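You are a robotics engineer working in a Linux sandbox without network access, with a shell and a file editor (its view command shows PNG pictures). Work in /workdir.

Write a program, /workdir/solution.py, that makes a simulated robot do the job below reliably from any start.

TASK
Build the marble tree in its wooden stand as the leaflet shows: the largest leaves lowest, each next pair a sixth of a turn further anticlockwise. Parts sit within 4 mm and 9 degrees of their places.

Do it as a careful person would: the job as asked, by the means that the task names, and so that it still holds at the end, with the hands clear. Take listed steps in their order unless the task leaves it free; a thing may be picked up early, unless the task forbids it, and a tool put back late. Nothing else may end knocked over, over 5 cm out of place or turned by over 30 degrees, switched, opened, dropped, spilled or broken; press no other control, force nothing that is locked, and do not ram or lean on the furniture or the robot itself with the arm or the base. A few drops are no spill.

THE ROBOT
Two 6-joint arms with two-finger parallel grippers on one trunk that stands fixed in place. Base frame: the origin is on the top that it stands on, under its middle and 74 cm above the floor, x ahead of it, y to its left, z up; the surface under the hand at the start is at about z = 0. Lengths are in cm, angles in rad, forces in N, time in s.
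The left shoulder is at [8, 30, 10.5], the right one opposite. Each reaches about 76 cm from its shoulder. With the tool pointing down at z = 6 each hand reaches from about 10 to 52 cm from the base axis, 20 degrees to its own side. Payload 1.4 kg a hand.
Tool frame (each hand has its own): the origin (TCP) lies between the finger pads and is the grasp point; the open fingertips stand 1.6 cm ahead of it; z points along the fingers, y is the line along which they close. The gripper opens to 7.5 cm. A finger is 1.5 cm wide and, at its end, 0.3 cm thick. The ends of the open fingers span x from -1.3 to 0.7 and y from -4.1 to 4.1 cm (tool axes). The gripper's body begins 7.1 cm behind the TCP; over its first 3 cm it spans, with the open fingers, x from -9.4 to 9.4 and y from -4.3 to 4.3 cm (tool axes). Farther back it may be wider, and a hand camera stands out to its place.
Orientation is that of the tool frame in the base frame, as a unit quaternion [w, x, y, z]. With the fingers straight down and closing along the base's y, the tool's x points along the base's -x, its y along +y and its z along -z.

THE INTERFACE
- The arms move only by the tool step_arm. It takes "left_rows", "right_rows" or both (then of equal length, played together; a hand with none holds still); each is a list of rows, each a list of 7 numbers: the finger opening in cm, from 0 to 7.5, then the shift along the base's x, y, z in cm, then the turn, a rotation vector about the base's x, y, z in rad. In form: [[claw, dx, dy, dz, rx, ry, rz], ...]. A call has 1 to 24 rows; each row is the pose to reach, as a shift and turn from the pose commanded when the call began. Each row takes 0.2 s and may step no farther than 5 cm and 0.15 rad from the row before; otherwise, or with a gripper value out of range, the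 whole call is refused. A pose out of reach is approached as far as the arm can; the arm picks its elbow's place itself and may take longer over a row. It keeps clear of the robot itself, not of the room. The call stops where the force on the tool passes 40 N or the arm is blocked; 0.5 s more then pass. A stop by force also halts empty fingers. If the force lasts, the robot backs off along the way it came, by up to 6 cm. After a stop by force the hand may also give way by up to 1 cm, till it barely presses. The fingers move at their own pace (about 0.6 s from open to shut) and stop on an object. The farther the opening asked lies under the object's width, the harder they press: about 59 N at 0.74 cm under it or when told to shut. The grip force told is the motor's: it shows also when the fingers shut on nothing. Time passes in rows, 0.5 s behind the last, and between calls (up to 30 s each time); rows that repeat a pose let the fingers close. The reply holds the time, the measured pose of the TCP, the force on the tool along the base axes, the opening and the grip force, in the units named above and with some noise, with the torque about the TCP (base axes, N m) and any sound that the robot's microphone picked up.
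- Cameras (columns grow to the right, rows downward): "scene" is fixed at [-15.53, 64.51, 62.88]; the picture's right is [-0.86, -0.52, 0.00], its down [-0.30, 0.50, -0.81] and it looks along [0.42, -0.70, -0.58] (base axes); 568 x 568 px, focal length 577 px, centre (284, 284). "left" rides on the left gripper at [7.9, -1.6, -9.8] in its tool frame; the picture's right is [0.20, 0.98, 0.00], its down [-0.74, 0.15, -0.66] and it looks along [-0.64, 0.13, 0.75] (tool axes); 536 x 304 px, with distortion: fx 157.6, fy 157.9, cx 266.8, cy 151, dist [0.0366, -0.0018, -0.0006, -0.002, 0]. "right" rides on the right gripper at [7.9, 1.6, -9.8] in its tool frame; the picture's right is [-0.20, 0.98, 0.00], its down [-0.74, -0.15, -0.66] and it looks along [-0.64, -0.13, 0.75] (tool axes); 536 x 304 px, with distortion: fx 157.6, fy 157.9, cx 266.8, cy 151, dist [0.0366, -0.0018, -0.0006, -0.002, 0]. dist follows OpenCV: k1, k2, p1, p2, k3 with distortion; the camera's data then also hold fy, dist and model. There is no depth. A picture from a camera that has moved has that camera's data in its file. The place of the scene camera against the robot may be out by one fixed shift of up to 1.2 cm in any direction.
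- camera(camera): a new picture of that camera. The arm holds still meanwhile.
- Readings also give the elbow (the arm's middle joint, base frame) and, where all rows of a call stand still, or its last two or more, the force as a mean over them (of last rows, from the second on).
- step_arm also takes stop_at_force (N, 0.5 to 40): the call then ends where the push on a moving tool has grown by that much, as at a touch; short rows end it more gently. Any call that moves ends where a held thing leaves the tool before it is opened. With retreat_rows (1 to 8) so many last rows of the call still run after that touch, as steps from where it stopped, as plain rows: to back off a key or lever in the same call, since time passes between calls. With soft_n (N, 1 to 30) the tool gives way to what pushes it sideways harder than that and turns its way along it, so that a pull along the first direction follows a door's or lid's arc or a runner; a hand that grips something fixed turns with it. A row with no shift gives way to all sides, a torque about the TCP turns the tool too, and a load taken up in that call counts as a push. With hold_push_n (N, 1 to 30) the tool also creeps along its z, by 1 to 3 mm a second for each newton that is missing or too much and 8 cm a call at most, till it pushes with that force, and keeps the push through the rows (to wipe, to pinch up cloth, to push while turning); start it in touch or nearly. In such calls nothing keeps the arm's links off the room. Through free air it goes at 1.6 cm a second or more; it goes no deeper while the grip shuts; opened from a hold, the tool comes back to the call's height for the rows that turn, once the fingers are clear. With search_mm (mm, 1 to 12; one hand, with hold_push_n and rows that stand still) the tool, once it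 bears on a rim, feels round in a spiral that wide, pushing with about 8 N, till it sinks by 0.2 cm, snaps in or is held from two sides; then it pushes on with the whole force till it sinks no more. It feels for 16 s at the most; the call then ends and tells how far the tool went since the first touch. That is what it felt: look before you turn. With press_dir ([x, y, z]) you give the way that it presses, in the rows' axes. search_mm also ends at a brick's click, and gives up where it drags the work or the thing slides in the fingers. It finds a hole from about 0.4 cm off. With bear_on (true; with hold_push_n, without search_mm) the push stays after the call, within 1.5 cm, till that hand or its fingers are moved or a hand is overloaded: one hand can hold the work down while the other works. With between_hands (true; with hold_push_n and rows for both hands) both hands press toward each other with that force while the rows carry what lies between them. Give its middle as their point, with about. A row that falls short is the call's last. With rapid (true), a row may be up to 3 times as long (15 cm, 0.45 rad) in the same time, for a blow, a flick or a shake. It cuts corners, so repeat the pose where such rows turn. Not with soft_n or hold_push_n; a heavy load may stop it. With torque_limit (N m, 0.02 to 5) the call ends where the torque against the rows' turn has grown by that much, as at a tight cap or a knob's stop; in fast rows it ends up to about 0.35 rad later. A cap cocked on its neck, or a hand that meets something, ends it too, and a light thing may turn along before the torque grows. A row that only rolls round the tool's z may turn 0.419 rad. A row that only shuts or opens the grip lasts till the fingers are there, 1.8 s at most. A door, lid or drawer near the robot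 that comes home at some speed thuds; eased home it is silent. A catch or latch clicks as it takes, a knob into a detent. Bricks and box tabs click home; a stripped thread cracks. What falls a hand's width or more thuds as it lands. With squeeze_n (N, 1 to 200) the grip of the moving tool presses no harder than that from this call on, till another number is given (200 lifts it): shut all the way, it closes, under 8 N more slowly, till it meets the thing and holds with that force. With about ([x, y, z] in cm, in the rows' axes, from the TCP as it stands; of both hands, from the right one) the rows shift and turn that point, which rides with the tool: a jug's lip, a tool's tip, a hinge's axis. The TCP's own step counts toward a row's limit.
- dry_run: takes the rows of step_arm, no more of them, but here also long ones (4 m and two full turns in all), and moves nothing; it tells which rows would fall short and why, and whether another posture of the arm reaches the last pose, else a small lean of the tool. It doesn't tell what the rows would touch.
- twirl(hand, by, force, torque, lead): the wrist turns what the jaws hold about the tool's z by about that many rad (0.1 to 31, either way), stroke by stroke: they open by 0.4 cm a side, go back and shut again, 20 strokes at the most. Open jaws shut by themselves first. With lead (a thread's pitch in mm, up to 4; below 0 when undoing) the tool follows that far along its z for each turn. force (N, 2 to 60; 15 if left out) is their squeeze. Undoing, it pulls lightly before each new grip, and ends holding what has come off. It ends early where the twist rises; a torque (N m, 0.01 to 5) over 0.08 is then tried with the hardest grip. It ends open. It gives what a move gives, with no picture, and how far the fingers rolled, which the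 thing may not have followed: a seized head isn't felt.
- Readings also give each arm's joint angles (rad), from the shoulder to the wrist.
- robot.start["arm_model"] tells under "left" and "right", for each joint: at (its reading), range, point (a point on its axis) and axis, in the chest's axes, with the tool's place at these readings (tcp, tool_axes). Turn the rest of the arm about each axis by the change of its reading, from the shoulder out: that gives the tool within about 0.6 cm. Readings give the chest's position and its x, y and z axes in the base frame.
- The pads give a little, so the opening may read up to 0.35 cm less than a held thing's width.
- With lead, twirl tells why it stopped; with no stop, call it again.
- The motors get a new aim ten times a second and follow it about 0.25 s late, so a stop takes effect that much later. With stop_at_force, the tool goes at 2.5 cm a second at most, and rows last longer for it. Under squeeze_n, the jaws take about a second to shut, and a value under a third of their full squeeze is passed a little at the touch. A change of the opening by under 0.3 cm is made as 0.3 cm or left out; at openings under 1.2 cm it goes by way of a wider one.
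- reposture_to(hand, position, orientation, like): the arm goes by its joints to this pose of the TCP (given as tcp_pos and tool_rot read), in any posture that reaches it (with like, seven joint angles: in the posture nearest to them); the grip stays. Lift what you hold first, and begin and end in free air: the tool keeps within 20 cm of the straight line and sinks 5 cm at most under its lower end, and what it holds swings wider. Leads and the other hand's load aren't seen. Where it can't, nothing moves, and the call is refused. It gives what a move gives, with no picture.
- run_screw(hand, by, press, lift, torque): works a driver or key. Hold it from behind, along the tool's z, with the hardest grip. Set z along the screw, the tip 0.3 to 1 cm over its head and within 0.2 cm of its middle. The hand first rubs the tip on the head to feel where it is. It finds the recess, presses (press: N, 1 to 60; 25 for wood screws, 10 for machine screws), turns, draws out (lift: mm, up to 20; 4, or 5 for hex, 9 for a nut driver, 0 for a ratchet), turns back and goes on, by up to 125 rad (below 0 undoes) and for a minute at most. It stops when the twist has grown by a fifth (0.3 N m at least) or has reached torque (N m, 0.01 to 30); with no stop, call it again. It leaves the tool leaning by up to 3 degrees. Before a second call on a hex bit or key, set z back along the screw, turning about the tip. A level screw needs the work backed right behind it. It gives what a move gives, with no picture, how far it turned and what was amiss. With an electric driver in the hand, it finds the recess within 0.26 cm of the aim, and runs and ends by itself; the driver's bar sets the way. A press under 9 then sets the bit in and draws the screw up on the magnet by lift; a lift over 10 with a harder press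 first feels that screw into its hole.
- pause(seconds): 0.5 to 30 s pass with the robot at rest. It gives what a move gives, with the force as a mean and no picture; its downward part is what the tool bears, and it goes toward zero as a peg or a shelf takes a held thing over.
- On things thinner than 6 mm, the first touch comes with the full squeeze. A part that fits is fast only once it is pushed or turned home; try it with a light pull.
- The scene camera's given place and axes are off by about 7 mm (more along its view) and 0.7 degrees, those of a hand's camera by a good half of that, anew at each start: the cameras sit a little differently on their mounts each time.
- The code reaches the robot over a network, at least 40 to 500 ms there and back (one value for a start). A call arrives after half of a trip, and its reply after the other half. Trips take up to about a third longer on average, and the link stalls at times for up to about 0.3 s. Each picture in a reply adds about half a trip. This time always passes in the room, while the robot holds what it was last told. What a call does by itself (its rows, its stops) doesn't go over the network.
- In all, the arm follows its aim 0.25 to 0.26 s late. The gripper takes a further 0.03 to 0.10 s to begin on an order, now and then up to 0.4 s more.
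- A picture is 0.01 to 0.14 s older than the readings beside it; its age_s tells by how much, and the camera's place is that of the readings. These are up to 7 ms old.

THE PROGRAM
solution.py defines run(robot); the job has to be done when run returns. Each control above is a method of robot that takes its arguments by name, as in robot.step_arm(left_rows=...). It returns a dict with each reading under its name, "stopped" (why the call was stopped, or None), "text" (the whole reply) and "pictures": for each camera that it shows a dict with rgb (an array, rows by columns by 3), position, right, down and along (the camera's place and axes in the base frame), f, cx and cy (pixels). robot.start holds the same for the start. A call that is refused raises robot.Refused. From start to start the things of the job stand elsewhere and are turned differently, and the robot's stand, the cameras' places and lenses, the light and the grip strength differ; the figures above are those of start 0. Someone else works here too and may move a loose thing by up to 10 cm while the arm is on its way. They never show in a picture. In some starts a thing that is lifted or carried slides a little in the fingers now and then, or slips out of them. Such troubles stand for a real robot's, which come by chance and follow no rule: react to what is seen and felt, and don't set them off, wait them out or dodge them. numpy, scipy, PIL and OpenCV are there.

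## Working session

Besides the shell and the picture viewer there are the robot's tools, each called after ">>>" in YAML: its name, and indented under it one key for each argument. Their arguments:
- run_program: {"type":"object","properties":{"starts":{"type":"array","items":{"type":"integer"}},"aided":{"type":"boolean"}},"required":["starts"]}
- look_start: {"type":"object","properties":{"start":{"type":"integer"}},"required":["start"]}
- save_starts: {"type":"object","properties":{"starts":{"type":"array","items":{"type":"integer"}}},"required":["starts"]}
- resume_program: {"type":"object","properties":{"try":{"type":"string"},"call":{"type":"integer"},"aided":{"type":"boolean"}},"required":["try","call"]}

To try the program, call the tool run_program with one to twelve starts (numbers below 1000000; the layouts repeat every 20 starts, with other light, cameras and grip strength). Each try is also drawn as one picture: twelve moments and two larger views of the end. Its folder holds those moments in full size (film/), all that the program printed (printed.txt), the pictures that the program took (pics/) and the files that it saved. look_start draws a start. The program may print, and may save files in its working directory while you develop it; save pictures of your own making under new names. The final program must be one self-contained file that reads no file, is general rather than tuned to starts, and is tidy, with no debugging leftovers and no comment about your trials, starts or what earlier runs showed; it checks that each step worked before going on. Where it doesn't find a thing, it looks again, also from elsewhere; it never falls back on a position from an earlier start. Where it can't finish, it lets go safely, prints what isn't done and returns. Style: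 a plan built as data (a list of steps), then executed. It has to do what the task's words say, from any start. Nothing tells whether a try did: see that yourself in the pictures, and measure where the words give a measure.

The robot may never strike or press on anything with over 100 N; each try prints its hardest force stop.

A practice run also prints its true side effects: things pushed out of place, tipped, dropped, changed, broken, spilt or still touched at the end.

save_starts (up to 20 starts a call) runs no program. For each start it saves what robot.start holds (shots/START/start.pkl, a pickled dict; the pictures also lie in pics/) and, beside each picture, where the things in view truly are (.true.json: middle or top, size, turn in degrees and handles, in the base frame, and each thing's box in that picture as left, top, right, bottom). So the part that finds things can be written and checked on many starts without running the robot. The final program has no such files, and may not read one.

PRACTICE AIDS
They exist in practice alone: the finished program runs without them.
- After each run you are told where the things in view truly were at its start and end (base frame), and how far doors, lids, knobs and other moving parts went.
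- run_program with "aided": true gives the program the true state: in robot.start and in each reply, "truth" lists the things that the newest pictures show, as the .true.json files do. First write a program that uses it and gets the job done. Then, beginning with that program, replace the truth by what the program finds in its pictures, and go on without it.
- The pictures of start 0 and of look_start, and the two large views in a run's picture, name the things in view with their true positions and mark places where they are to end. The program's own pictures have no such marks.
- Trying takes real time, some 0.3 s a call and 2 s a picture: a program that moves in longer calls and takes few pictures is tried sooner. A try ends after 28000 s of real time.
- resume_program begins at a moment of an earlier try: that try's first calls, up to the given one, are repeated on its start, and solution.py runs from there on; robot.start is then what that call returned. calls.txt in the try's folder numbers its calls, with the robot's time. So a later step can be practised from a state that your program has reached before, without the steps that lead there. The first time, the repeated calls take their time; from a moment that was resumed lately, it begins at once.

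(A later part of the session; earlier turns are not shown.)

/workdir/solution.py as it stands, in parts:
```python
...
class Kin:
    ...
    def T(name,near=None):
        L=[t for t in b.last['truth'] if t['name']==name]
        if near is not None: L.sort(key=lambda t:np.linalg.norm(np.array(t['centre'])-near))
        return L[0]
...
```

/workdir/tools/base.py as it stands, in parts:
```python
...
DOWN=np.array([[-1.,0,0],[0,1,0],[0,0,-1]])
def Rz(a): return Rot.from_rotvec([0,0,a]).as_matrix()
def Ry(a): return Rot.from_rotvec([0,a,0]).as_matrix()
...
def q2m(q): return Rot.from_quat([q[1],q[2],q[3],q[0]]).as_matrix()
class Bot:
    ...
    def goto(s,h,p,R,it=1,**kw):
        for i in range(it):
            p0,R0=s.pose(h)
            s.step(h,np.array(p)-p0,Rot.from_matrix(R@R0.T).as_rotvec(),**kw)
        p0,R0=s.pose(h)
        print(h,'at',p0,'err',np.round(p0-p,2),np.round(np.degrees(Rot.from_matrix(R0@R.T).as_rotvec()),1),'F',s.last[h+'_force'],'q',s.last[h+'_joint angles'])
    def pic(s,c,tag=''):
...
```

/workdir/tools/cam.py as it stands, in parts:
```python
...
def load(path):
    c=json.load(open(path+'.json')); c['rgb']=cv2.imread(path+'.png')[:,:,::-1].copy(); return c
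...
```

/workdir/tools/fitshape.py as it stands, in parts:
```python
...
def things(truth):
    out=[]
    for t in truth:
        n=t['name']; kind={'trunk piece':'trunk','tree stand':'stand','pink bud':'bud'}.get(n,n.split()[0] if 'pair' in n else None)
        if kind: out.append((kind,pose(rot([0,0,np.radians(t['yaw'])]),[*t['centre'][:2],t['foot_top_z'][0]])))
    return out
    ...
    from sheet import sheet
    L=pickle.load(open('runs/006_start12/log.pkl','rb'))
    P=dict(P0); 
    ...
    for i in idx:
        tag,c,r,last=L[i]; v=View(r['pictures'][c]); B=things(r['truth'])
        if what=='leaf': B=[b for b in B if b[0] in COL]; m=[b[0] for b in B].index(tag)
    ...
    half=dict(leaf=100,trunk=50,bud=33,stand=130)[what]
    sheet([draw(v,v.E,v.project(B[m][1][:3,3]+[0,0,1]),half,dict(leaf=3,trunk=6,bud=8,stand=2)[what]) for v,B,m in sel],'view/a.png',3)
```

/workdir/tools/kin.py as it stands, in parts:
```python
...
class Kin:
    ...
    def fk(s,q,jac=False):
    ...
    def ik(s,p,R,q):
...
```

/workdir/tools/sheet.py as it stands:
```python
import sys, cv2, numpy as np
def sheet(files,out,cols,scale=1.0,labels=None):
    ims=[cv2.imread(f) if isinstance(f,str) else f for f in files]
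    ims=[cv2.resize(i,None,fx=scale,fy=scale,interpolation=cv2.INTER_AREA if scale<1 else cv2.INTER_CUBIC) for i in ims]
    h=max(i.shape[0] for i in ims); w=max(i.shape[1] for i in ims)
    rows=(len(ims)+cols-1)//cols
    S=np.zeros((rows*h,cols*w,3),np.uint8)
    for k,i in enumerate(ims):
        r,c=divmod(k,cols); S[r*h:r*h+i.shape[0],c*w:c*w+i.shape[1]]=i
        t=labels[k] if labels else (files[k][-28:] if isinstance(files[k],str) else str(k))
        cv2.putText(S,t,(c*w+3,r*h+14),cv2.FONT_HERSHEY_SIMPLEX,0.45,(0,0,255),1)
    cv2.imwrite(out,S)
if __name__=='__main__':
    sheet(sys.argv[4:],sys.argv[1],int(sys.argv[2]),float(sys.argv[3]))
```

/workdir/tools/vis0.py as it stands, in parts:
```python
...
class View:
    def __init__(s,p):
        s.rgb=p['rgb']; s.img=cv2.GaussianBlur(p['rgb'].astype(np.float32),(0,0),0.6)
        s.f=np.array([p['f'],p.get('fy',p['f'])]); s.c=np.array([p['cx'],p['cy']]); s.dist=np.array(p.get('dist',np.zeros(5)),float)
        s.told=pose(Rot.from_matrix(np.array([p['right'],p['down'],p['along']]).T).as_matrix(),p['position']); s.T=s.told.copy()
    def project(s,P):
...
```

```bash
cd /workdir
cat > tools/e1.py <<'E'
def run(robot):
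    h='right'
    K=Kin(robot.start['arm_model'][h],np.array([0,0,10.5]))
    last=robot.start
    pc=np.array(last[h+'_tcp_pos']); Rc=q2m(last[h+'_tool_rot'])
    log=[]; rng=np.random.default_rng(0)
    def path(poses):
        nonlocal pc,Rc,last
        rows=[[7.5,*map(float,p-pc),*map(float,Rot.from_matrix(R@Rc.T).as_rotvec())] for p,R in poses]
        last=robot.step_arm(right_rows=rows); pc,Rc=poses[-1]
        return np.array(last[h+'_tcp_pos'])-pc,Rot.from_matrix(q2m(last[h+'_tool_rot'])@Rc.T).as_rotvec()
    def line(p,R,n):
        dr=Rot.from_matrix(R@Rc.T).as_rotvec()
        return [(pc+(p-pc)*(k+1)/n,Rot.from_rotvec(dr*(k+1)/n).as_matrix()@Rc) for k in range(n)]
    A=Rz(0.74); R0=A@Ry(-0.44)@DOWN
    np.set_printoptions(precision=2,suppress=True)
    for z in (6,18):
      p0=np.array([29,-9,z]); path(line(p0,R0,12))
      q0,_=K.ik(p0,R0,K.at); q1,_=K.ik(p0+[0,0,1],R0,q0); print('dq per cm up',(q1-q0)*1000)
      sg=np.sign(q1-q0); sg[[0,4,5]]=1
      for name in ('fast','slow','dither','diag','vert'):
        E=[];F=[];G=[]
        for k in range(7):
            p=p0+rng.normal(0,0.1,3); q,_=K.ik(p,R0,q0); amp=sg*np.array([.03,.04,.05,.045,.035,.035])
            if name=='fast': P=[K.fk(q+amp*a) for a in (1,1,.5,0)]
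            if name=='slow': P=[K.fk(q+amp*a) for a in (1,1,.8,.6,.45,.3,.15,0)]
            if name=='dither': P=[K.fk(q+amp*a) for a in (.7,-.6,.5,-.42,.35,-.28,.22,-.16,.1,0)]
            if name=='diag': P=[(p+A@np.array(d),R0) for d in ([0,1,2.5],[0,1,2.5],[0,.5,2],[0,0,1.5],[0,0,1],[0,0,.5],[0,0,0])]
            if name=='vert': P=[(p+A@np.array(d),R0) for d in ([0,0,2.5],[0,0,2.5],[0,0,2],[0,0,1.5],[0,0,1],[0,0,.5],[0,0,0])]
            e,r=path(P); E.append(np.r_[A.T@e*10,np.degrees(A.T@r)])
            e2,r=path(line(p-[0,0,0.4],R0,1)); F.append(A.T@(e2-e)*10)
            e3,r=path(line(p-[0,0,1.4],R0,3)); G.append(A.T@(e3-e)*10)
        print(z,name,'mean',np.mean(E,0),'sd',np.std(E,0),'| then 4mm',np.mean(F,0),np.std(F,0),'| 14mm',np.mean(G,0),np.std(G,0))
E
cat tools/base.py tools/kin.py tools/e1.py > solution.py
```

```text
(no output)
```

>>> run_program:
  starts: [1]
  aided: true

```text
start 1: the program ran to its end; ended at 283 s after 212 calls; force stops 0; side effects: none; picture: runs/007_start1/film.png
truly, at the start (base frame, cm): tree stand middle [27.6, -9.1, 1.4], turned -94.0 degrees; trunk piece middle [26.3, -27.4, 2.3], turned -84.0 degrees; purple leaf pair middle [29.7, 13.9, 1.0], turned -95.0 degrees; trunk piece middle [26.4, -33.6, 2.3], turned -103.0 degrees; blue leaf pair middle [22.4, 26.9, 1.0], turned -88.0 degrees; trunk piece middle [26.5, -39.8, 2.3], turned -67.0 degrees; green leaf pair middle [37.8, 27.0, 1.0], turned -97.0 degrees; trunk piece middle [32.5, -27.3, 2.3], turned -80.0 degrees; yellow leaf pair middle [37.3, 11.8, 1.0], turned -86.0 degrees; trunk piece middle [32.6, -33.5, 2.3], turned -95.0 degrees; orange leaf pair middle [21.9, 11.7, 1.0], turned -99.0 degrees; trunk piece middle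 [32.7, -39.7, 2.3], turned -72.0 degrees; red leaf pair middle [30.2, 29.0, 1.0], turned -84.0 degrees; pink bud middle [38.8, -33.4, 2.5], turned -79.0 degrees; trunk tray middle [32.6, -33.5, 0.5], turned -89.0 degrees; leaf tray middle [29.9, 19.9, 0.5], turned -92.0 degrees
truly, at the end (base frame, cm): tree stand middle [27.6, -9.1, 1.4], turned -94.0 degrees; trunk piece middle [26.3, -27.4, 2.3], turned -84.0 degrees; purple leaf pair middle [29.7, 13.9, 1.0], turned -95.0 degrees; trunk piece middle [26.4, -33.6, 2.3], turned -103.0 degrees; blue leaf pair middle [22.4, 26.9, 1.0], turned -88.0 degrees; trunk piece middle [26.5, -39.8, 2.3], turned -67.0 degrees; green leaf pair middle [37.8, 27.0, 1.0], turned -97.0 degrees; trunk piece middle [32.5, -27.3, 2.3], turned -80.0 degrees; yellow leaf pair middle [37.3, 11.8, 1.0], turned -86.0 degrees; trunk piece middle [32.6, -33.5, 2.3], turned -95.0 degrees; orange leaf pair middle [21.9, 11.7, 1.0], turned -99.0 degrees; trunk piece middle [32.7, -39.7, 2.3], turned -72.0 degrees; red leaf pair middle [30.2, 29.0, 1.0], turned -84.0 degrees; pink bud middle [38.8, -33.4, 2.5], turned -79.0 degrees; leaf tray middle [29.9, 19.9, 0.5], turned -92.0 degrees; trunk tray middle [32.6, -33.5, 0.5], turned -89.0 degrees
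dq per cm up [  0.   -10.69 -31.08  41.77   0.     0.  ]
6 fast mean [ 0.91  1.23  4.74 -0.32 -0.66 -0.32] sd [0.69 0.39 0.38 0.09 0.09 0.11] | then 4mm [-0.69 -0.53 -0.96] [0.62 0.17 0.48] | 14mm [-0.15 -0.65 -0.79] [0.6  0.46 0.51]
6 slow mean [ 0.38  0.93  3.6  -0.32 -0.45 -0.18] sd [0.34 0.19 0.36 0.07 0.15 0.1 ] | then 4mm [ 0.16 -0.21  0.33] [0.65 0.27 0.58] | 14mm [ 0.09 -0.3   0.51] [0.48 0.17 0.52]
6 dither mean [-0.71  0.4  -0.65 -0.07  0.11 -0.1 ] sd [0.45 0.23 0.38 0.06 0.1  0.11] | then 4mm [1.41 0.19 4.07] [0.51 0.25 0.2 ] | 14mm [1.32 0.21 4.89] [0.4  0.21 0.35]
6 diag mean [ 0.45  0.91  4.46 -0.28 -0.34 -0.32] sd [0.29 0.34 0.34 0.04 0.05 0.06] | then 4mm [-0.04 -0.06 -0.24] [0.48 0.16 0.42] | 14mm [ 0.32 -0.14 -0.16] [0.41 0.3  0.5 ]
6 vert mean [ 0.89 -0.41  4.26 -0.24 -0.31 -0.28] sd [0.37 0.69 0.29 0.06 0.07 0.07] | then 4mm [-0.52  0.01 -0.3 ] [0.59 0.31 0.48] | 14mm [-0.2   0.16 -0.06] [0.58 0.42 0.15]
dq per cm up [  0.     8.01 -47.98  39.97   0.     0.  ]
18 fast mean [ 0.35  0.99 -0.96 -0.4   0.57 -0.17] sd [0.4  0.17 0.44 0.13 0.14 0.13] | then 4mm [-0.14 -0.32 -0.01] [0.3  0.27 0.26] | 14mm [-0.07 -0.56  0.24] [0.47 0.31 0.57]
18 slow mean [ 0.18  0.69 -0.69 -0.4   0.74 -0.27] sd [0.3  0.29 0.41 0.12 0.1  0.08] | then 4mm [-0.2  -0.05  0.07] [0.2  0.22 0.24] | 14mm [-0.   -0.    0.01] [0.46 0.37 0.44]
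18 dither mean [-0.64  0.64 -1.83 -0.12  0.35  0.07] sd [0.37 0.28 0.56 0.08 0.06 0.1 ] | then 4mm [ 1.04 -0.04  2.74] [0.29 0.54 0.22] | 14mm [ 1.   -0.03  1.53] [0.42 0.42 0.62]
18 diag mean [ 0.28  0.76 -0.64 -0.26  0.53 -0.03] sd [0.34 0.38 0.42 0.04 0.04 0.06] | then 4mm [-0.07 -0.19 -0.26] [0.22 0.22 0.36] | 14mm [ 0.09 -0.35  0.04] [0.36 0.55 0.3 ]
18 vert mean [ 0.21 -0.03 -0.66 -0.32  0.51 -0.07] sd [0.13 0.66 0.5  0.05 0.06 0.08] | then 4mm [ 0.08 -0.11 -0.03] [0.25 0.22 0.44] | 14mm [0.31 0.02 0.09] [0.27 0.25 0.46]
```

```bash
cd /workdir; cat runs/007*/printed.txt
```

```text
dq per cm up [  0.   -10.69 -31.08  41.77   0.     0.  ]
6 fast mean [ 0.91  1.23  4.74 -0.32 -0.66 -0.32] sd [0.69 0.39 0.38 0.09 0.09 0.11] | then 4mm [-0.69 -0.53 -0.96] [0.62 0.17 0.48] | 14mm [-0.15 -0.65 -0.79] [0.6  0.46 0.51]
6 slow mean [ 0.38  0.93  3.6  -0.32 -0.45 -0.18] sd [0.34 0.19 0.36 0.07 0.15 0.1 ] | then 4mm [ 0.16 -0.21  0.33] [0.65 0.27 0.58] | 14mm [ 0.09 -0.3   0.51] [0.48 0.17 0.52]
6 dither mean [-0.71  0.4  -0.65 -0.07  0.11 -0.1 ] sd [0.45 0.23 0.38 0.06 0.1  0.11] | then 4mm [1.41 0.19 4.07] [0.51 0.25 0.2 ] | 14mm [1.32 0.21 4.89] [0.4  0.21 0.35]
6 diag mean [ 0.45  0.91  4.46 -0.28 -0.34 -0.32] sd [0.29 0.34 0.34 0.04 0.05 0.06] | then 4mm [-0.04 -0.06 -0.24] [0.48 0.16 0.42] | 14mm [ 0.32 -0.14 -0.16] [0.41 0.3  0.5 ]
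6 vert mean [ 0.89 -0.41  4.26 -0.24 -0.31 -0.28] sd [0.37 0.69 0.29 0.06 0.07 0.07] | then 4mm [-0.52  0.01 -0.3 ] [0.59 0.31 0.48] | 14mm [-0.2   0.16 -0.06] [0.58 0.42 0.15]
dq per cm up [  0.     8.01 -47.98  39.97   0.     0.  ]
18 fast mean [ 0.35  0.99 -0.96 -0.4   0.57 -0.17] sd [0.4  0.17 0.44 0.13 0.14 0.13] | then 4mm [-0.14 -0.32 -0.01] [0.3  0.27 0.26] | 14mm [-0.07 -0.56  0.24] [0.47 0.31 0.57]
18 slow mean [ 0.18  0.69 -0.69 -0.4   0.74 -0.27] sd [0.3  0.29 0.41 0.12 0.1  0.08] | then 4mm [-0.2  -0.05  0.07] [0.2  0.22 0.24] | 14mm [-0.   -0.    0.01] [0.46 0.37 0.44]
18 dither mean [-0.64  0.64 -1.83 -0.12  0.35  0.07] sd [0.37 0.28 0.56 0.08 0.06 0.1 ] | then 4mm [ 1.04 -0.04  2.74] [0.29 0.54 0.22] | 14mm [ 1.   -0.03  1.53] [0.42 0.42 0.62]
18 diag mean [ 0.28  0.76 -0.64 -0.26  0.53 -0.03] sd [0.34 0.38 0.42 0.04 0.04 0.06] | then 4mm [-0.07 -0.19 -0.26] [0.22 0.22 0.36] | 14mm [ 0.09 -0.35  0.04] [0.36 0.55 0.3 ]
18 vert mean [ 0.21 -0.03 -0.66 -0.32  0.51 -0.07] sd [0.13 0.66 0.5  0.05 0.06 0.08] | then 4mm [ 0.08 -0.11 -0.03] [0.25 0.22 0.44] | 14mm [0.31 0.02 0.09] [0.27 0.25 0.46]
```

```bash
cd /workdir
python - <<'E'
import sys,glob,pickle,json; sys.path.insert(0,'tools')
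import numpy as np, cv2
np.set_printoptions(precision=2,suppress=True,linewidth=200)
S={}
for s in range(20):
  for c in ('left','right'):
    im=cv2.imread(f'shots/{s}/pics/000_{c}.png')[:,:,::-1].astype(float)
    g=im[255:295,215:325].reshape(-1,3); g=g.mean(0); wb=g/g.mean()
    T=json.load(open(f'shots/{s}/pics/000_{c}.true.json'))['things']
    out=f'{s} {c} grip {g.round()} '
    for t in T:
        x0,y0,x1,y1=t['box']; n=t['name']
        if x0<0 or y0<0 or x1>536 or y1>140 or y0==0: continue
        px=im[y0:y1,x0:x1].reshape(-1,3)
        hsv=cv2.cvtColor((px/255).astype(np.float32)[None],cv2.COLOR_RGB2HSV)[0]
        H={'green':135,'yellow':48,'red':0,'pink':325,'trunk piece':22,'purple':270}
        k=[k for k in H if n.startswith(k)]
        if not k: continue
        m=(np.abs((hsv[:,0]-H[k[0]]+180)%360-180)<22)&(hsv[:,1]>.3)
        if m.sum()<50: continue
        col=np.median(px[m],0); S.setdefault(k[0],[]).append(np.r_[col/col.sum(),(col/wb)/(col/wb).sum(),col.max()])
    if c=='left':
        col=np.median(im[125:150,225:305].reshape(-1,3),0); S.setdefault('between',[]).append(np.r_[col/col.sum(),(col/wb)/(col/wb).sum(),col.max()])
    if s<8: print(out)
np.set_printoptions(precision=3)
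for k,v in S.items(): v=np.array(v); print(k,len(v),v.mean(0),v.std(0))
E
```

```text
Traceback (most recent call last):
  File "<stdin>", line 12, in <module>
KeyError: 'box'
```

```bash
cd /workdir; cat > tools/colstat.py <<'E'
import sys,glob,pickle,json; sys.path.insert(0,'tools')
import numpy as np, cv2
np.set_printoptions(precision=2,suppress=True,linewidth=200)
S={}
for s in range(20):
  for c in ('left','right'):
    im=cv2.imread(f'shots/{s}/pics/000_{c}.png')[:,:,::-1].astype(float)
    g=im[255:295,215:325].reshape(-1,3); g=g.mean(0); wb=g/g.mean()
    T=json.load(open(f'shots/{s}/pics/000_{c}.true.json'))['things']
    out=f'{s} {c} grip {g.round()} '
    for t in T:
        if 'box' not in t: continue
        x0,y0,x1,y1=t['box']; n=t['name']
        if x0<0 or y0<0 or x1>536 or y1>140: continue
        px=im[y0:y1,x0:x1].reshape(-1,3)
        if len(px)<10: continue
        hsv=cv2.cvtColor((px/255).astype(np.float32)[None],cv2.COLOR_RGB2HSV)[0]
        H={'green':135,'yellow':55,'red':0,'pink':325,'trunk piece':22,'purple':270,'trunk tray':182,'tree':42}
        k=[k for k in H if n.startswith(k)]
        if not k: continue
        m=(np.abs((hsv[:,0]-H[k[0]]+180)%360-180)<18)&(hsv[:,1]>.2)
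        if m.sum()<50: continue
        col=np.median(px[m],0); S.setdefault(k[0],[]).append(np.r_[col/col.sum(),(col/wb)/(col/wb).sum(),col.max()])
    if c=='left':
        col=np.median(im[125:150,225:305].reshape(-1,3),0); S.setdefault('table',[]).append(np.r_[col/col.sum(),(col/wb)/(col/wb).sum(),col.max()])
    if s<8: print(out)
np.set_printoptions(precision=3)
for k,v in S.items(): v=np.array(v); print(k,len(v),v.mean(0),v.std(0))
E
python tools/colstat.py
```

```text
0 left grip [54. 57. 58.] 
0 right grip [46. 48. 48.] 
1 left grip [47. 49. 50.] 
1 right grip [42. 42. 41.] 
2 left grip [52. 56. 55.] 
2 right grip [47. 47. 44.] 
3 left grip [54. 53. 50.] 
3 right grip [38. 38. 36.] 
4 left grip [43. 41. 38.] 
4 right grip [33. 34. 33.] 
5 left grip [52. 52. 53.] 
5 right grip [41. 40. 39.] 
6 left grip [58. 60. 61.] 
6 right grip [42. 43. 43.] 
7 left grip [49. 46. 44.] 
7 right grip [39. 41. 42.] 
green 17 [  0.191   0.539   0.27    0.189   0.536   0.275 180.206] [ 0.02   0.018  0.01   0.012  0.018  0.007 24.402]
yellow 13 [  0.489   0.409   0.102   0.485   0.41    0.106 186.   ] [ 0.01   0.008  0.008  0.009  0.004  0.01  27.771]
table 20 [  0.439   0.345   0.216   0.435   0.344   0.221 174.325] [ 0.012  0.004  0.009  0.006  0.002  0.004 22.526]
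trunk piece 22 [  0.448   0.327   0.225   0.438   0.326   0.236 100.045] [ 0.011  0.004  0.011  0.01   0.002  0.01  19.075]
pink 14 [  0.421   0.262   0.317   0.42    0.26    0.321 189.036] [ 0.008  0.006  0.007  0.015  0.006  0.009 20.224]
red 2 [  0.521   0.249   0.23    0.484   0.255   0.26  220.   ] [0.007 0.001 0.008 0.005 0.    0.005 6.   ]
```

```bash
cd /workdir; mkdir -p src; cat > src/a_geom.py <<'E'
import numpy as np
import cv2
from scipy.spatial.transform import Rotation

DEG = np.pi / 180
UP = np.array([0.0, 0.0, 1.0])


# ---------------------------------------------------------------- geometry

def rot(vector):
    return cv2.Rodrigues(np.array(vector, float))[0]


def rotvec(matrix):
    return Rotation.from_matrix(matrix).as_rotvec()


def pose(matrix, position):
    out = np.eye(4)
    out[:3, :3], out[:3, 3] = matrix, position
    return out


def shift(x=0.0, y=0.0, z=0.0):
    return pose(np.eye(3), [x, y, z])


def upright(position, yaw):
    return pose(rot(UP * yaw), position)


def twisted(twist):
    return pose(rot(twist[3:]), twist[:3])


def inv(frame):
    return pose(frame[:3, :3].T, -frame[:3, :3].T @ frame[:3, 3])


def apply(frame, points):
    return points @ frame[:3, :3].T + frame[:3, 3]


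def unit(vectors):
    return vectors / np.maximum(np.linalg.norm(vectors, axis=-1, keepdims=True), 1e-12)


def wrap(angle, period=2 * np.pi):
    return (angle + period / 2) % period - period / 2


def yaw_of(frame):
    return np.arctan2(frame[1, 0] - frame[0, 1], frame[0, 0] + frame[1, 1])


def lean_of(frame):
    return np.arccos(np.clip(frame[2, 2], -1, 1))


def ring(radius, sides=32, phase=0.0):
    angles = phase + np.arange(sides) * 2 * np.pi / sides
    return radius * np.c_[np.cos(angles), np.sin(angles)]


def hexagon(across_flats):
    return ring(across_flats / np.sqrt(3), 6, np.pi / 6)

E
cat > src/b_shape.py <<'E'

# ---------------------------------------------------------------- the parts' shapes

SHARP, SMOOTH, HOLLOW = range(3)


class Shape:
    """Points along a part's edges, and convex solids that tell what it hides."""

    def __init__(self):
        self.rows, self.solids = [], []

    def edge(self, a, b, face1, face2, kind, colour, spacing=0.2):
        length = np.linalg.norm(b - a)
        count = max(1, round(length / spacing))
        for t in (np.arange(count) + 0.5) / count:
            self.rows.append((a + t * (b - a), unit(b - a), face1, face2, kind, length / count, colour))

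    def prism(self, outline, low, high):
        sides = np.roll(outline, -1, 0) - outline
        normals = unit(np.c_[sides[:, 1], -sides[:, 0], np.zeros(len(sides))])
        walls = np.c_[normals, (normals[:, :2] * outline).sum(1)]
        self.solids.append(np.vstack([walls, [[0, 0, -1, -low], [0, 0, 1, high]]]))

    def lathe(self, levels, colour, sides=SMOOTH, soft_rings=(), spacing=0.2):
        """Edges of a body that is given as (outline, height) pairs from its foot on."""
        rings = [np.c_[outline, np.full(len(outline), z)] for outline, z in levels]
        bands = [unit(np.cross(np.roll(a, -1, 0) - a, b - a)) for a, b in zip(rings, rings[1:])]
        count = len(rings[0])
        faces = [np.tile(-UP, (count, 1))] + bands + [np.tile(UP, (count, 1))]
        for i in range(count):
            for k, points in enumerate(rings):
                a, b = points[i], points[(i + 1) % count]
                convex = np.cross(faces[k][i], faces[k + 1][i]) @ (b - a) < 0
                kind = SMOOTH if k in soft_rings else SHARP if convex else HOLLOW
                self.edge(a, b, faces[k][i], faces[k + 1][i], kind, colour, spacing)
            for k, band in enumerate(bands):
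                if levels[k][1] != levels[k + 1][1]:
                    self.edge(rings[k][i], rings[k + 1][i], band[i - 1], band[i], sides, colour, spacing)

    def peg(self, low, high):
        self.lathe([(hexagon(PEG), low), (hexagon(PEG), high - CHAMFER), (hexagon(PEG - 2 * CHAMFER_IN), high)],
                   "brown", SHARP, soft_rings=(0,), spacing=0.15)
        self.prism(hexagon(PEG), low, high - CHAMFER)

    def finish(self):
        (self.points, self.tangents, self.face1, self.face2,
         self.kinds, self.lengths, self.colours) = map(np.array, zip(*self.rows))
        self.reach = np.linalg.norm(self.points, axis=1).max()
        return self

    def hides(self, eye, points, beyond=1.0):
        """Which of the rays from the eye to the points pass through the part."""
        hidden = np.zeros(len(points), bool)
        for planes in self.solids:
            room = planes[:, 3] - 0.02 - planes[:, :3] @ eye
            rate = (points - eye) @ planes[:, :3].T
            t = room / np.where(np.abs(rate) < 1e-9, 1e-9, rate)
            hidden |= np.where(rate < 0, t, 0).max(1) < np.minimum(np.where(rate < 0, beyond, t).min(1), beyond)
        return hidden


def stand_shape():
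    shape = Shape()
    shape.lathe([(ring(STAND_RADIUS, 96), 0), (ring(STAND_RADIUS, 96), STAND_RIM),
                 (ring(STAND_INNER, 96), STAND_RIM), (ring(STAND_INNER, 96), STAND_FLOOR)], "wood",
                soft_rings=(3,), spacing=0.6)
    shape.peg(STAND_SEAT, STAND_TOP)
    return shape.finish()


def trunk_shape():
    shape = Shape()
    shape.lathe([(ring(HUB), 0), (ring(HUB), TRUNK_BODY)], "brown")
    shape.prism(ring(HUB), 0, TRUNK_BODY)
    shape.peg(TRUNK_BODY, TRUNK_TOP)
    return shape.finish()


def bud_shape():
    shape = Shape()
    shape.lathe([(ring(r), z) for r, z in BUD_PROFILE], "pink", soft_rings=range(1, len(BUD_PROFILE)))
    for (r0, z0), (r1, z1) in zip(BUD_PROFILE, BUD_PROFILE[1:]):
        shape.prism(ring(min(r0, r1)), z0, z1)
    return shape.finish()


def leaf_shape(colour):
    size = LEAVES.index(colour) / (len(LEAVES) - 1)
    x, y = ((1 - size) * np.array(LARGEST_WING) + size * np.array(SMALLEST_WING)).T
    shape = Shape()
    shape.lathe([(ring(HUB), 0), (ring(HUB), HUB_HEIGHT)], colour)
    shape.prism(ring(HUB), 0, HUB_HEIGHT)
    hole = np.c_[hexagon(HOLE), np.full(6, HUB_HEIGHT)]
    for a, b in zip(hole, np.roll(hole, -1, 0)):
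        shape.edge(a, b, UP, -unit((a + b) * [1, 1, 0]), SHARP, colour)
    for side in (1, -1):
        outline = side * np.vstack([np.c_[x, -y], np.c_[x, y][-2::-1]])
        shape.prism(outline, 0, WING_PLATE)
        for i, (a, b) in enumerate(zip(outline, outline[1:])):
            out = unit(np.array([b[1] - a[1], a[0] - b[0], 0]))
            walled = len(x) - 2 <= i < len(outline) - 2
            height = WING_WALL if walled else WING_PLATE
            if walled:
                shape.prism(np.array([a, b, b - 0.2 * out[:2], a - 0.2 * out[:2]]), 0, height)
            shape.edge(np.r_[a, height], np.r_[b, height], UP, out, SMOOTH, colour, 0.3)
            shape.edge(np.r_[a, 0], np.r_[b, 0], -UP, out, SMOOTH, colour, 0.3)
    return shape.finish()

E
cat > src/a2_const.py <<'E'

# ---------------------------------------------------------------- the kit (cm)

LEAVES = ["purple", "blue", "green", "yellow", "orange", "red"]  # largest first
HUB, HUB_HEIGHT, HOLE = 1.4, 1.2, 1.26
PEG, CHAMFER, CHAMFER_IN = 1.2, 0.15, 0.1
TRUNK_BODY, TRUNK_TOP = 1.5, 3.7
STAND_RADIUS, STAND_INNER, STAND_RIM, STAND_FLOOR = 9.5, 8.9, 2.0, 0.8
STAND_SEAT, STAND_TOP = 1.5, 2.7
WING_PLATE, WING_WALL = 0.25, 1.0
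LARGEST_WING = [(0.9, 1.3), (1.95, 1.6), (3.9, 2.18), (4.7, 2.35), (5.5, 2.33), (6.25, 2.0), (7.0, 1.25), (7.72, 0)]
SMALLEST_WING = [(0.9, 1.15), (1.95, 1.3), (2.6, 1.39), (3.05, 1.42), (3.45, 1.35), (3.9, 1.1), (4.3, 0.6), (4.72, 0)]
BUD_PROFILE = [(1.4, 0), (1.4, 1.5), (1.65, 2.0), (1.6, 2.6), (1.2, 3.2), (0.6, 3.7), (0.03, 4.1)]
TRAY_FLOOR = 0.4

# Colour: (hue, its tolerance, least and greatest saturation).
COLOURS = {
    "purple": (268, 22, 0.22, 1.1), "blue": (218, 20, 0.33, 1.1), "green": (135, 28, 0.28, 1.1),
    "yellow": (48, 10, 0.62, 1.1), "orange": (23, 10, 0.64, 1.1), "red": (0, 12, 0.4, 1.1),
    "pink": (330, 22, 0.18, 0.75), "brown": (22, 10, 0.25, 0.7), "wood": (40, 14, 0.1, 0.5),
}

E
cat > src/c_view.py <<'E'

# ---------------------------------------------------------------- pictures

def ramp(values, middle, width):
    return np.clip((values - middle) / width + 0.5, 0, 1)


class View:
    """A hand camera's picture, with the frame that the camera rides in."""

    def __init__(self, picture, camera):
        rgb = picture["rgb"].astype(np.float32)
        rows, columns = rgb.shape[:2]
        gripper = rgb[int(0.84 * rows):int(0.97 * rows), int(0.4 * columns):int(0.6 * columns)].mean((0, 1))
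        self.image = cv2.GaussianBlur(rgb * np.clip(gripper.mean() / gripper, 0.88, 1.14), (0, 0), 0.6)
        self.hsv = cv2.cvtColor(self.image, cv2.COLOR_RGB2HSV)
        self.focal = np.array([picture["f"], picture.get("fy", picture["f"])])
        self.centre = np.array([picture["cx"], picture["cy"]])
        self.distortion = np.array(picture.get("dist", np.zeros(5)), float)
        self.camera, self.masks = camera, {}

    def mask(self, colour):
        """How well each pixel has that colour, from 0 to 1; "dark" is the grippers'."""
        if colour not in self.masks:
            hue, saturation, value = cv2.split(self.hsv)
            if colour == "dark":
                mask = ramp(-saturation * value, -15, 8) * ramp(-value, -100, 30)
            else:
                middle, tolerance, least, most = COLOURS[colour]
                mask = (ramp(-np.abs(wrap(hue - middle, 360)), -tolerance, 0.6 * tolerance)
                        * ramp(saturation, least, 0.14) * ramp(-saturation, -most, 0.14)
                        * ramp(saturation * value, 12, 8))
            self.masks[colour] = mask.astype(np.float32)
        return self.masks[colour]

    def project(self, points):
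        local = apply(inv(self.camera.pose()), points)
        x, y = np.moveaxis(local[..., :2] / np.maximum(local[..., 2:], 1e-3), -1, 0)
        k1, k2, p1, p2, k3 = self.distortion
        r2 = np.minimum(x * x + y * y, 6)
        gain = 1 + r2 * (k1 + r2 * (k2 + r2 * k3))
        bent = np.stack([x * gain + 2 * p1 * x * y + p2 * (r2 + 2 * x * x),
                         y * gain + p1 * (r2 + 2 * y * y) + 2 * p2 * x * y], -1)
        return bent * self.focal + self.centre

    def rays(self, pixels):
        flat = (np.asarray(pixels, float).reshape(-1, 1, 2) - self.centre) / self.focal
        flat = cv2.undistortPoints(flat, np.eye(3), self.distortion)[:, 0]
        return np.c_[flat, np.ones(len(flat))] @ self.camera.pose()[:3, :3].T

    def on_level(self, pixels, height):
        eye, rays = self.camera.pose()[:3, 3], self.rays(pixels)
        return eye + rays * (height - eye[2]) / np.minimum(rays[:, 2:], -1e-3)

    def inside(self, pixels, margin=3):
        size = np.array(self.image.shape[1::-1])
        return ((pixels > margin) & (pixels < size - 1 - margin)).all(-1)


def sample(image, pixels):
    grid = pixels.astype(np.float32).reshape(len(pixels), -1, 2)
    values = cv2.remap(image, grid, None, cv2.INTER_LINEAR, borderMode=cv2.BORDER_REPLICATE)
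    return values.reshape(pixels.shape[:-1] + image.shape[2:])


class Outline:
    """The edges of one part that one view should show, and where the picture has them."""

    def __init__(self, view, part, others=()):
        self.view, self.part = view, part
        shape, place, eye = part.shape, part.pose(), view.camera.pose()[:3, 3]
        local_eye = apply(inv(place), eye)
        sight = unit(local_eye - shape.points)
        front1, front2 = (sight * shape.face1).sum(1) > 0, (sight * shape.face2).sum(1) > 0
        shown = np.choose(shape.kinds, [front1 | front2, front1 != front2, front1 & front2])
        index = np.flatnonzero(shown & view.inside(view.project(apply(place, shape.points))))
        index = index[~shape.hides(local_eye, shape.points[index])]
        across = unit(np.cross(shape.tangents[index], sight[index]))
        across *= np.where((across * (shape.face1 + shape.face2)[index]).sum(1) < 0, -1, 1)[:, None]
        points = apply(place, shape.points[index])
        beside = apply(place, shape.points[index] + 0.15 * across)
        border = (front1 != front2)[index] & ~shape.hides(local_eye, apply(inv(place), beside), 3)
        free = np.ones(len(index), bool)
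        for other in others:
            back = inv(other.pose())
            if other is not part and np.linalg.norm(apply(back, place[:3, 3])) < shape.reach + other.shape.reach + 6:
                for probe in (points, beside):
                    free &= ~other.shape.hides(apply(back, eye), apply(back, probe))
                if other.colour == part.colour:
                    border &= ~other.shape.hides(apply(back, eye), apply(back, beside), 3)
        index, points, beside = index[free], points[free], beside[free]
        self.local, self.border, self.colours = shape.points[index], border[free], shape.colours[index]
        pixels = view.project(points)
        along = (view.project(points + 0.01 * shape.tangents[index] @ place[:3, :3].T) - pixels) / 0.01
        self.spans = np.minimum(np.linalg.norm(along, axis=1) * shape.lengths[index], 4)
        self.normals = unit(along)[:, ::-1] * [1, -1]
        self.normals *= np.where(((view.project(beside) - pixels) * self.normals).sum(1) < 0, -1, 1)[:, None]

    def __len__(self):
        return len(self.local)

    def pixels(self):
        return self.view.project(apply(self.part.pose(), self.local))

    def own_colour(self, pixels):
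        values = np.zeros(pixels.shape[:-1], np.float32)
        for colour in set(self.colours):
            chosen = self.colours == colour
            values[chosen] = sample(self.view.mask(colour), pixels[chosen])
        return values

    def best_shift(self, radius):
        """The shift in pixels that lays the border best onto the picture, and how well, from 0 to 1."""
        steps = np.arange(-radius, radius + 1, 1 + radius // 16)
        shifts = np.stack(np.meshgrid(steps, steps), -1).reshape(-1, 2)
        pixels = self.pixels()[:, None] + shifts
        normals = self.normals[:, None]
        inner, outer = self.own_colour(pixels - 1.5 * normals), self.own_colour(pixels + 1.5 * normals)
        contrast = np.linalg.norm(sample(self.view.image, pixels + normals)
                                  - sample(self.view.image, pixels - normals), axis=2)
        merit = inner * (0.3 + 0.35 * (1 - outer) + 0.35 * contrast / (contrast + 25))
        weights = self.spans * self.border
        scores = weights @ merit / max(weights.sum(), 1e-6)
        best = np.argmax(scores - 0.05 * (shifts ** 2).sum(1) / radius ** 2)
        return shifts[best], scores[best]

    def match(self, reach):
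        """For each edge point: how far outward the picture has it (pixels), and how surely."""
        steps = np.arange(-reach - 2, reach + 2.01, 0.5)
        pixels = self.pixels()[:, None] + steps[:, None] * self.normals[:, None]
        sideways = self.normals[:, None, ::-1] * [0.7, -0.7]
        profile = sum(sample(self.view.image, pixels + k * sideways) for k in (-1, 0, 1)) / 3
        own, dark = self.own_colour(pixels), sample(self.view.mask("dark"), pixels)
        change = profile[:, 4:-2] - profile[:, 2:-4]
        slope = np.linalg.norm(change, axis=2)
        inner, outer = own[:, :-6], own[:, 6:]
        gate = inner * np.where(self.border[:, None], 1 - 0.85 * outer, outer * (reach <= 2))
        wood = self.colours == "wood"
        gate[wood] = inner[wood] * (change[wood].sum(2) < 0)
        gate *= 1 - dark[:, 6:]
        steps = steps[3:-3]
        peaks = (slope[:, 1:-1] >= slope[:, :-2]) & (slope[:, 1:-1] > slope[:, 2:])
        merit = peaks * (np.sqrt(slope) * gate * np.exp(-(steps / reach) ** 2))[:, 1:-1]
        rows, best = np.arange(len(merit)), merit.argmax(1) + 1
        before, top, after = (slope[rows, best + k] for k in (-1, 0, 1))
        offsets = steps[best] + np.clip(0.25 * (before - after) / np.minimum(before - 2 * top + after, -1e-6), -0.25, 0.25)
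        trust = (merit.max(1) > 0) * gate[rows, best] * top ** 2 / (top ** 2 + 10 ** 2)
        self.open = dark[:, len(dark[0]) // 2 - 3:len(dark[0]) // 2 + 4].max(1) < 0.5
        return offsets, trust

    def agreement(self):
        """Length of border (pixels) that the picture confirms, and length that no gripper hides."""
        if not len(self):
            return np.zeros(2)
        offsets, trust = self.match(2)
        weights = self.spans * self.border * self.open
        return np.array([weights @ ((np.abs(offsets) < 1.2) & (trust > 0.2)), weights.sum()])

E
cat > src/d_filter.py <<'E'

# ---------------------------------------------------------------- what is known of places

def spread(side, height, lean, turn):
    """Standard deviations of a pose, from cm and degrees."""
    return np.array([side, side, height, lean * DEG, lean * DEG, turn * DEG])


class Estimate:
    """A Kalman filter over small corrections to all frames: the arms', the cameras' and the parts'."""

    def __init__(self):
        self.mean, self.covariance = np.zeros(0), np.zeros((0, 0))

    def add(self, deviations):
        index = np.arange(len(deviations)) + len(self.mean)
        self.mean = np.r_[self.mean, np.zeros(len(index))]
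        self.covariance = np.pad(self.covariance, (0, len(index)))
        self.fade(index, 0, deviations)
        return index

    def fade(self, index, keep, deviations):
        """Keep that share of some corrections and add fresh doubt to them."""
        self.mean[index] *= keep
        self.covariance[index] *= keep
        self.covariance[:, index] *= keep
        self.covariance[index, index] += np.square(deviations)

    def save(self):
        return self.mean.copy(), self.covariance.copy()

    def restore(self, saved):
        self.mean, self.covariance = saved[0].copy(), saved[1].copy()

    def slopes(self, view, part, points, directions):
        """How points of a part move along given directions in the picture with each correction."""
        pixels = view.project(points)
        pull = np.stack([((view.project(points + 1e-3 * axis) - pixels) * directions).sum(1) / 1e-3
                         for axis in np.eye(3)], 1)
        slopes = np.zeros((len(points), len(self.mean)))
        for sign, frame in ((1, part), (-1, view.camera)):
            while frame is not None:
                place = frame.pose()
                axes = place[:3, :3]
                local = np.c_[pull @ axes, np.cross(points - place[:3, 3], pull) @ axes]
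                slopes[:, frame.index] += sign * local @ frame.basis
                frame = frame.parent
        return slopes

    def fit(self, views, parts, scenery=(), search=8):
        """Correct all frames so that the parts' edges lie where the views show them."""
        prior, weight = self.mean.copy(), np.linalg.inv(self.covariance)
        scenery = list(parts) + [part for part in scenery if part not in parts]

        def outlines():
            found = [Outline(view, part, scenery) for view in views for part in parts]
            return [outline for outline in found if outline.spans @ outline.border > 12]

        def solve(terms):
            matrix, vector = weight.copy(), weight @ (prior - self.mean)
            for slopes, misses, weights in terms:
                matrix += slopes.T @ (slopes * weights[:, None])
                vector += slopes.T @ (weights * misses)
            self.mean = self.mean + np.linalg.solve(matrix, vector)
            return matrix

        if search:
            terms = []
            for outline in outlines():
                offset, score = outline.best_shift(search)
                middle = apply(outline.part.pose(), np.tile(outline.local.mean(0), (2, 1)))
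                terms.append((self.slopes(outline.view, outline.part, middle, np.eye(2)), offset,
                              np.full(2, 0.5 * ramp(score, 0.4, 0.3))))
            solve(terms)
        for reaches in ((6, 4, 3), (3, 2, 2, 1.5, 1.5))[0 if search else 1:]:
            seen = outlines()
            for reach in reaches:
                terms = []
                for outline in seen:
                    offsets, trust = outline.match(reach)
                    points = apply(outline.part.pose(), outline.local)
                    weights = trust * outline.spans / (1 + (offsets / (0.35 * reach)) ** 2) / max(reach, 2)
                    terms.append((self.slopes(outline.view, outline.part, points, outline.normals), offsets, weights))
                matrix = solve(terms)
        self.covariance = np.linalg.inv(matrix)
        self.seen = seen
        return {part: sum((o.agreement() for o in seen if o.part is part), np.zeros(2)) for part in parts}


class Frame:
    """A pose in a parent frame (or in the room), known up to a correction that the estimate holds."""

    def __init__(self, estimate, parent, base, deviations):
        self.estimate, self.parent, self.base = estimate, parent, base
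        self.index, self.basis = estimate.add(deviations), np.eye(6)

    def local(self):
        return self.base @ twisted(self.basis @ self.estimate.mean[self.index])

    def pose(self):
        return self.local() if self.parent is None else self.parent.pose() @ self.local()

    def put(self, place, deviations, parent=None):
        """Start afresh from this pose in the room."""
        self.parent, self.base = parent, place if parent is None else inv(parent.pose()) @ place
        self.estimate.fade(self.index, 0, deviations)

    def loosen(self, deviations):
        self.estimate.fade(self.index, 1, deviations)


class Part(Frame):
    def __init__(self, estimate, name, shape, colour):
        super().__init__(estimate, None, np.eye(4), np.ones(6))
        self.name, self.shape, self.colour = name, shape, colour

E
cat > tools/dev.py <<'E'
import sys,pickle,json,glob,time
sys.path.insert(0,'/workdir/tools')
from sheet import sheet
for _f in sorted(glob.glob('/workdir/src/[a-d]*.py'),key=lambda f:f.replace('a_geom','a0')): exec(compile(open(_f).read(),_f,'exec'))
np.set_printoptions(precision=2,suppress=True,linewidth=200)
def told(p): return pose(Rotation.from_matrix(np.array([p['right'],p['down'],p['along']]).T).as_matrix(),p['position'])
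def kind_of(n): return {'trunk piece':'trunk','tree stand':'stand','pink bud':'bud'}.get(n,n.split()[0] if 'pair' in n else None)
def shapes(): return dict(trunk=trunk_shape(),stand=stand_shape(),bud=bud_shape(),**{c:leaf_shape(c) for c in LEAVES})
CO=dict(trunk='brown',stand='brown',bud='pink',**{c:c for c in LEAVES})
def draw(v,outs,c=None,half=(268,152),z=2,reach=2):
    x0,y0=(0,0) if c is None else (int(c[0]-half[0]),int(c[1]-half[1]))
    M=np.array([[z,0,-x0*z],[0,z,-y0*z]],float)
    im=cv2.warpAffine(np.clip(v.image,0,255).astype(np.uint8)[:,:,::-1],M,(int(2*half[0]*z),int(2*half[1]*z)),flags=cv2.INTER_CUBIC)
    for o in outs:
        if o.view is not v or not len(o): continue
        off,tr=o.match(reach)
        for p,b,t,f in zip(o.pixels(),o.border,tr,off):
            cv2.circle(im,tuple(np.round((p-[x0,y0])*z).astype(int)),1 if z>2 else 0,((255,255,0) if b else (255,255,255)) if t>.2 and abs(f)<1.2 else (0,0,255),-1)
    return im
E
cat > tools/t1.py <<'E'
from dev import *
SH=shapes()
L=pickle.load(open('runs/006_start12/log.pkl','rb'))
ims=[];res=[]
for i in list(range(40)):
    tag,c,r,last=L[i]; p=r['pictures'][c]
    E=Estimate(); tool=pose(Rotation.from_quat(np.roll(last[c+'_tool_rot'],-1)).as_matrix(),last[c+'_tcp_pos'])
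    hand=Frame(E,None,tool,spread(.7,.7,3,3)); cam=Frame(E,hand,inv(tool)@told(p),np.full(6,1e-4))
    v=View(p,cam); parts=[]
    for t in r['truth']:
        k=kind_of(t['name'])
        if k and np.linalg.norm(np.array(t['centre'])-p['position'])<28:
            q=Part(E,k,SH[k],CO[k]); q.put(upright([*t['centre'][:2],t['foot_top_z'][0]],(t['yaw']+(90 if k=='stand' else 0))*DEG),spread(.03,.005,.02,.3 if k!='stand' else 5)); parts.append(q)
    t0=time.time(); ag=E.fit([v],parts,search=20); dt=time.time()-t0
    D=hand.pose()@inv(tool)
    print(i,tag,hand.pose()[:3,3]-tool[:3,3],rotvec(D[:3,:3])/DEG,' '.join(f'{q.name[:3]}{a[0]/max(a[1],1):.2f}' for q,a in ag.items() if a[1]>0),round(dt,2))
    res.append((c,tool,hand.pose(),last[c+'_joint angles'],E.covariance[:6,:6]))
    if i in (1,3,13,22,27,31,33,35,37): ims.append(draw(v,E.seen,(268,80),(150,80),2))
pickle.dump(res,open('res.pkl','wb'))
sheet(ims,'view/a.png',3)
E
python tools/t1.py
```

```text
0 purple [-0.62 -0.4   0.29] [ 0.04 -2.08  0.27] sta0.44 pur0.99 blu0.75 gre0.88 yel0.77 red0.91 0.16
1 purple [-0.85 -0.49  0.35] [-0.57 -1.9   0.82] sta0.16 pur0.94 blu0.93 gre0.98 yel0.72 ora0.72 red0.94 0.19
2 purple [-0.71  0.13  0.48] [-1.11 -2.31  0.29] pur0.96 gre0.88 yel0.84 ora0.80 0.12
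3 purple [-0.73 -0.81  0.51] [-1.   -2.18 -0.07] sta0.40 pur0.95 blu0.95 gre0.92 yel0.80 ora0.20 red0.90 0.17
4 yellow [-0.7  -0.52  0.18] [ 0.13 -2.08 -0.02] sta0.35 pur1.00 gre0.92 yel0.60 red0.91 0.13
5 yellow [-0.79 -0.39  0.28] [-0.36 -1.97  0.64] sta0.22 pur0.81 gre0.94 yel0.71 red0.84 0.14
6 yellow [-0.73  0.28  0.51] [-2.13 -2.83 -0.09] pur0.87 yel0.65 0.08
7 yellow [-0.7  -0.88  0.45] [-0.72 -2.07  0.05] pur0.95 blu0.95 gre1.00 yel0.60 ora0.26 red0.97 0.16
8 green [-0.64 -0.31  0.41] [ 0.54 -2.4   0.19] gre0.94 yel0.67 0.08
9 green [-0.9  -0.15  0.56] [-0.06 -2.39  0.49] pur0.89 gre0.94 yel0.75 red0.86 0.11
10 green [-0.52  0.6   0.51] [-0.17 -2.44  0.44] pur0.96 blu0.72 gre0.98 yel0.32 ora0.69 red0.94 0.15
11 green [ 0.13 -0.5   0.78] [-2.24  8.37 -3.61] blu0.00 gre0.52 red0.20 0.09
12 red [-0.65 -0.23  0.49] [ 0.31 -2.56  0.04] pur0.94 gre0.99 yel0.80 red0.82 0.11
13 red [-0.89 -0.01  0.52] [-0.12 -2.6   0.3 ] pur1.00 blu0.87 gre0.94 yel0.88 red0.93 0.15
14 red [-0.53  0.68  0.5 ] [-0.05 -2.57  0.5 ] pur0.86 blu0.88 gre1.00 ora0.91 red0.99 0.14
15 red [-0.6  -0.51  0.52] [-0.22 -2.44 -0.13] pur0.90 blu0.92 gre0.92 yel1.00 red0.89 0.12
16 blue [-0.62 -0.06  0.4 ] [ 0.07 -2.83  0.42] pur1.00 blu0.88 gre0.95 yel0.98 ora0.59 red0.94 0.17
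17 blue [-0.83 -0.1   0.46] [-0.27 -2.7   0.4 ] pur0.98 blu0.94 gre0.95 ora0.99 red0.95 0.14
18 blue [-0.84 -0.1   0.46] [-0.27 -2.7   0.4 ] pur0.98 blu0.94 gre0.93 ora0.98 red0.95 0.14
19 blue [-0.56 -0.53  0.41] [-0.19 -2.68 -0.13] pur1.00 blu0.92 gre0.85 yel0.90 red0.98 0.14
20 orange [-0.58 -0.53  0.23] [-0.09 -2.15  0.5 ] sta0.44 pur0.92 blu0.84 yel0.66 ora0.56 red0.95 0.16
21 orange [-1.17 -0.66  0.43] [-1.64 -1.82  0.43] pur0.96 blu0.95 ora0.86 0.08
22 orange [-0.8   0.09  0.45] [-1.68 -2.08  0.25] pur0.98 blu1.00 gre0.97 yel0.88 ora0.64 0.13
23 orange [-0.72 -1.07  0.4 ] [-0.   -1.36  0.42] sta0.25 pur0.93 blu0.57 yel0.42 ora0.74 0.12
24 trunks [-0.09  0.63 -0.22] [ 2.75  1.2  -2.27] tru0.62 tru0.47 tru0.53 tru0.42 tru0.47 tru0.54 bud0.88 0.13
25 trunks [ 0.03  0.39 -0.  ] [ 2.18  1.75 -2.93] sta0.29 tru0.88 tru0.47 tru0.50 tru0.39 tru0.75 tru0.88 bud0.53 0.15
26 trunks [0.09 0.73 0.04] [ 2.3   0.62 -2.58] tru0.66 tru0.71 tru0.66 tru0.56 tru0.70 bud0.96 0.1
27 trunks [ 0.04  0.43 -0.74] [ 1.9   1.15 -1.47] sta0.43 tru0.00 tru0.10 tru0.28 tru0.53 tru0.00 tru0.63 bud0.84 0.15
28 trunks [-0.02  0.93 -0.26] [ 3.31  0.81 -2.1 ] tru0.45 tru0.31 tru0.46 tru0.33 tru0.39 tru0.22 bud0.61 0.13
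29 trunks [ 0.3   0.59 -0.47] [ 3.34  0.48 -1.68] tru0.56 tru0.34 tru0.33 tru0.40 tru0.34 tru0.45 bud0.76 0.13
30 trunks [-0.06  0.52 -0.27] [ 2.96  0.52 -1.61] tru0.53 tru0.88 tru0.49 bud0.75 0.08
31 trunks [ 0.1   0.73 -0.6 ] [ 3.55  1.03 -0.52] tru0.51 tru0.70 tru0.60 bud0.76 0.08
32 trunks [-0.2   1.16 -0.22] [ 0.26 -0.4  -1.95] tru0.26 tru0.00 tru0.31 tru0.12 tru0.42 bud0.73 0.11
33 stand [-0.25  0.18 -0.46] [ 0.74  2.06 -1.72] sta0.64 tru0.53 tru0.42 tru0.00 tru0.39 0.09
34 stand [ 0.26 -0.28 -0.56] [-0.22  3.48 -0.1 ] sta0.93 0.03
35 stand [-0.06 -0.67 -0.54] [ 1.37  1.23 -3.45] sta0.51 yel0.39 ora0.09 0.07
36 stand [-0.15 -0.26 -0.95] [ 0.1   3.77 -0.72] sta0.68 0.03
37 stand [ 0.57 -0.74 -1.28] [2.53 2.82 0.08] sta0.33 pur1.00 yel0.54 0.07
38 stand [-0.76 -0.22 -0.44] [ 1.55 -1.52  0.36] sta0.41 0.05
39 stand [ 0.24 -0.19 -1.  ] [0.34 4.11 0.01] sta0.89 0.03
```

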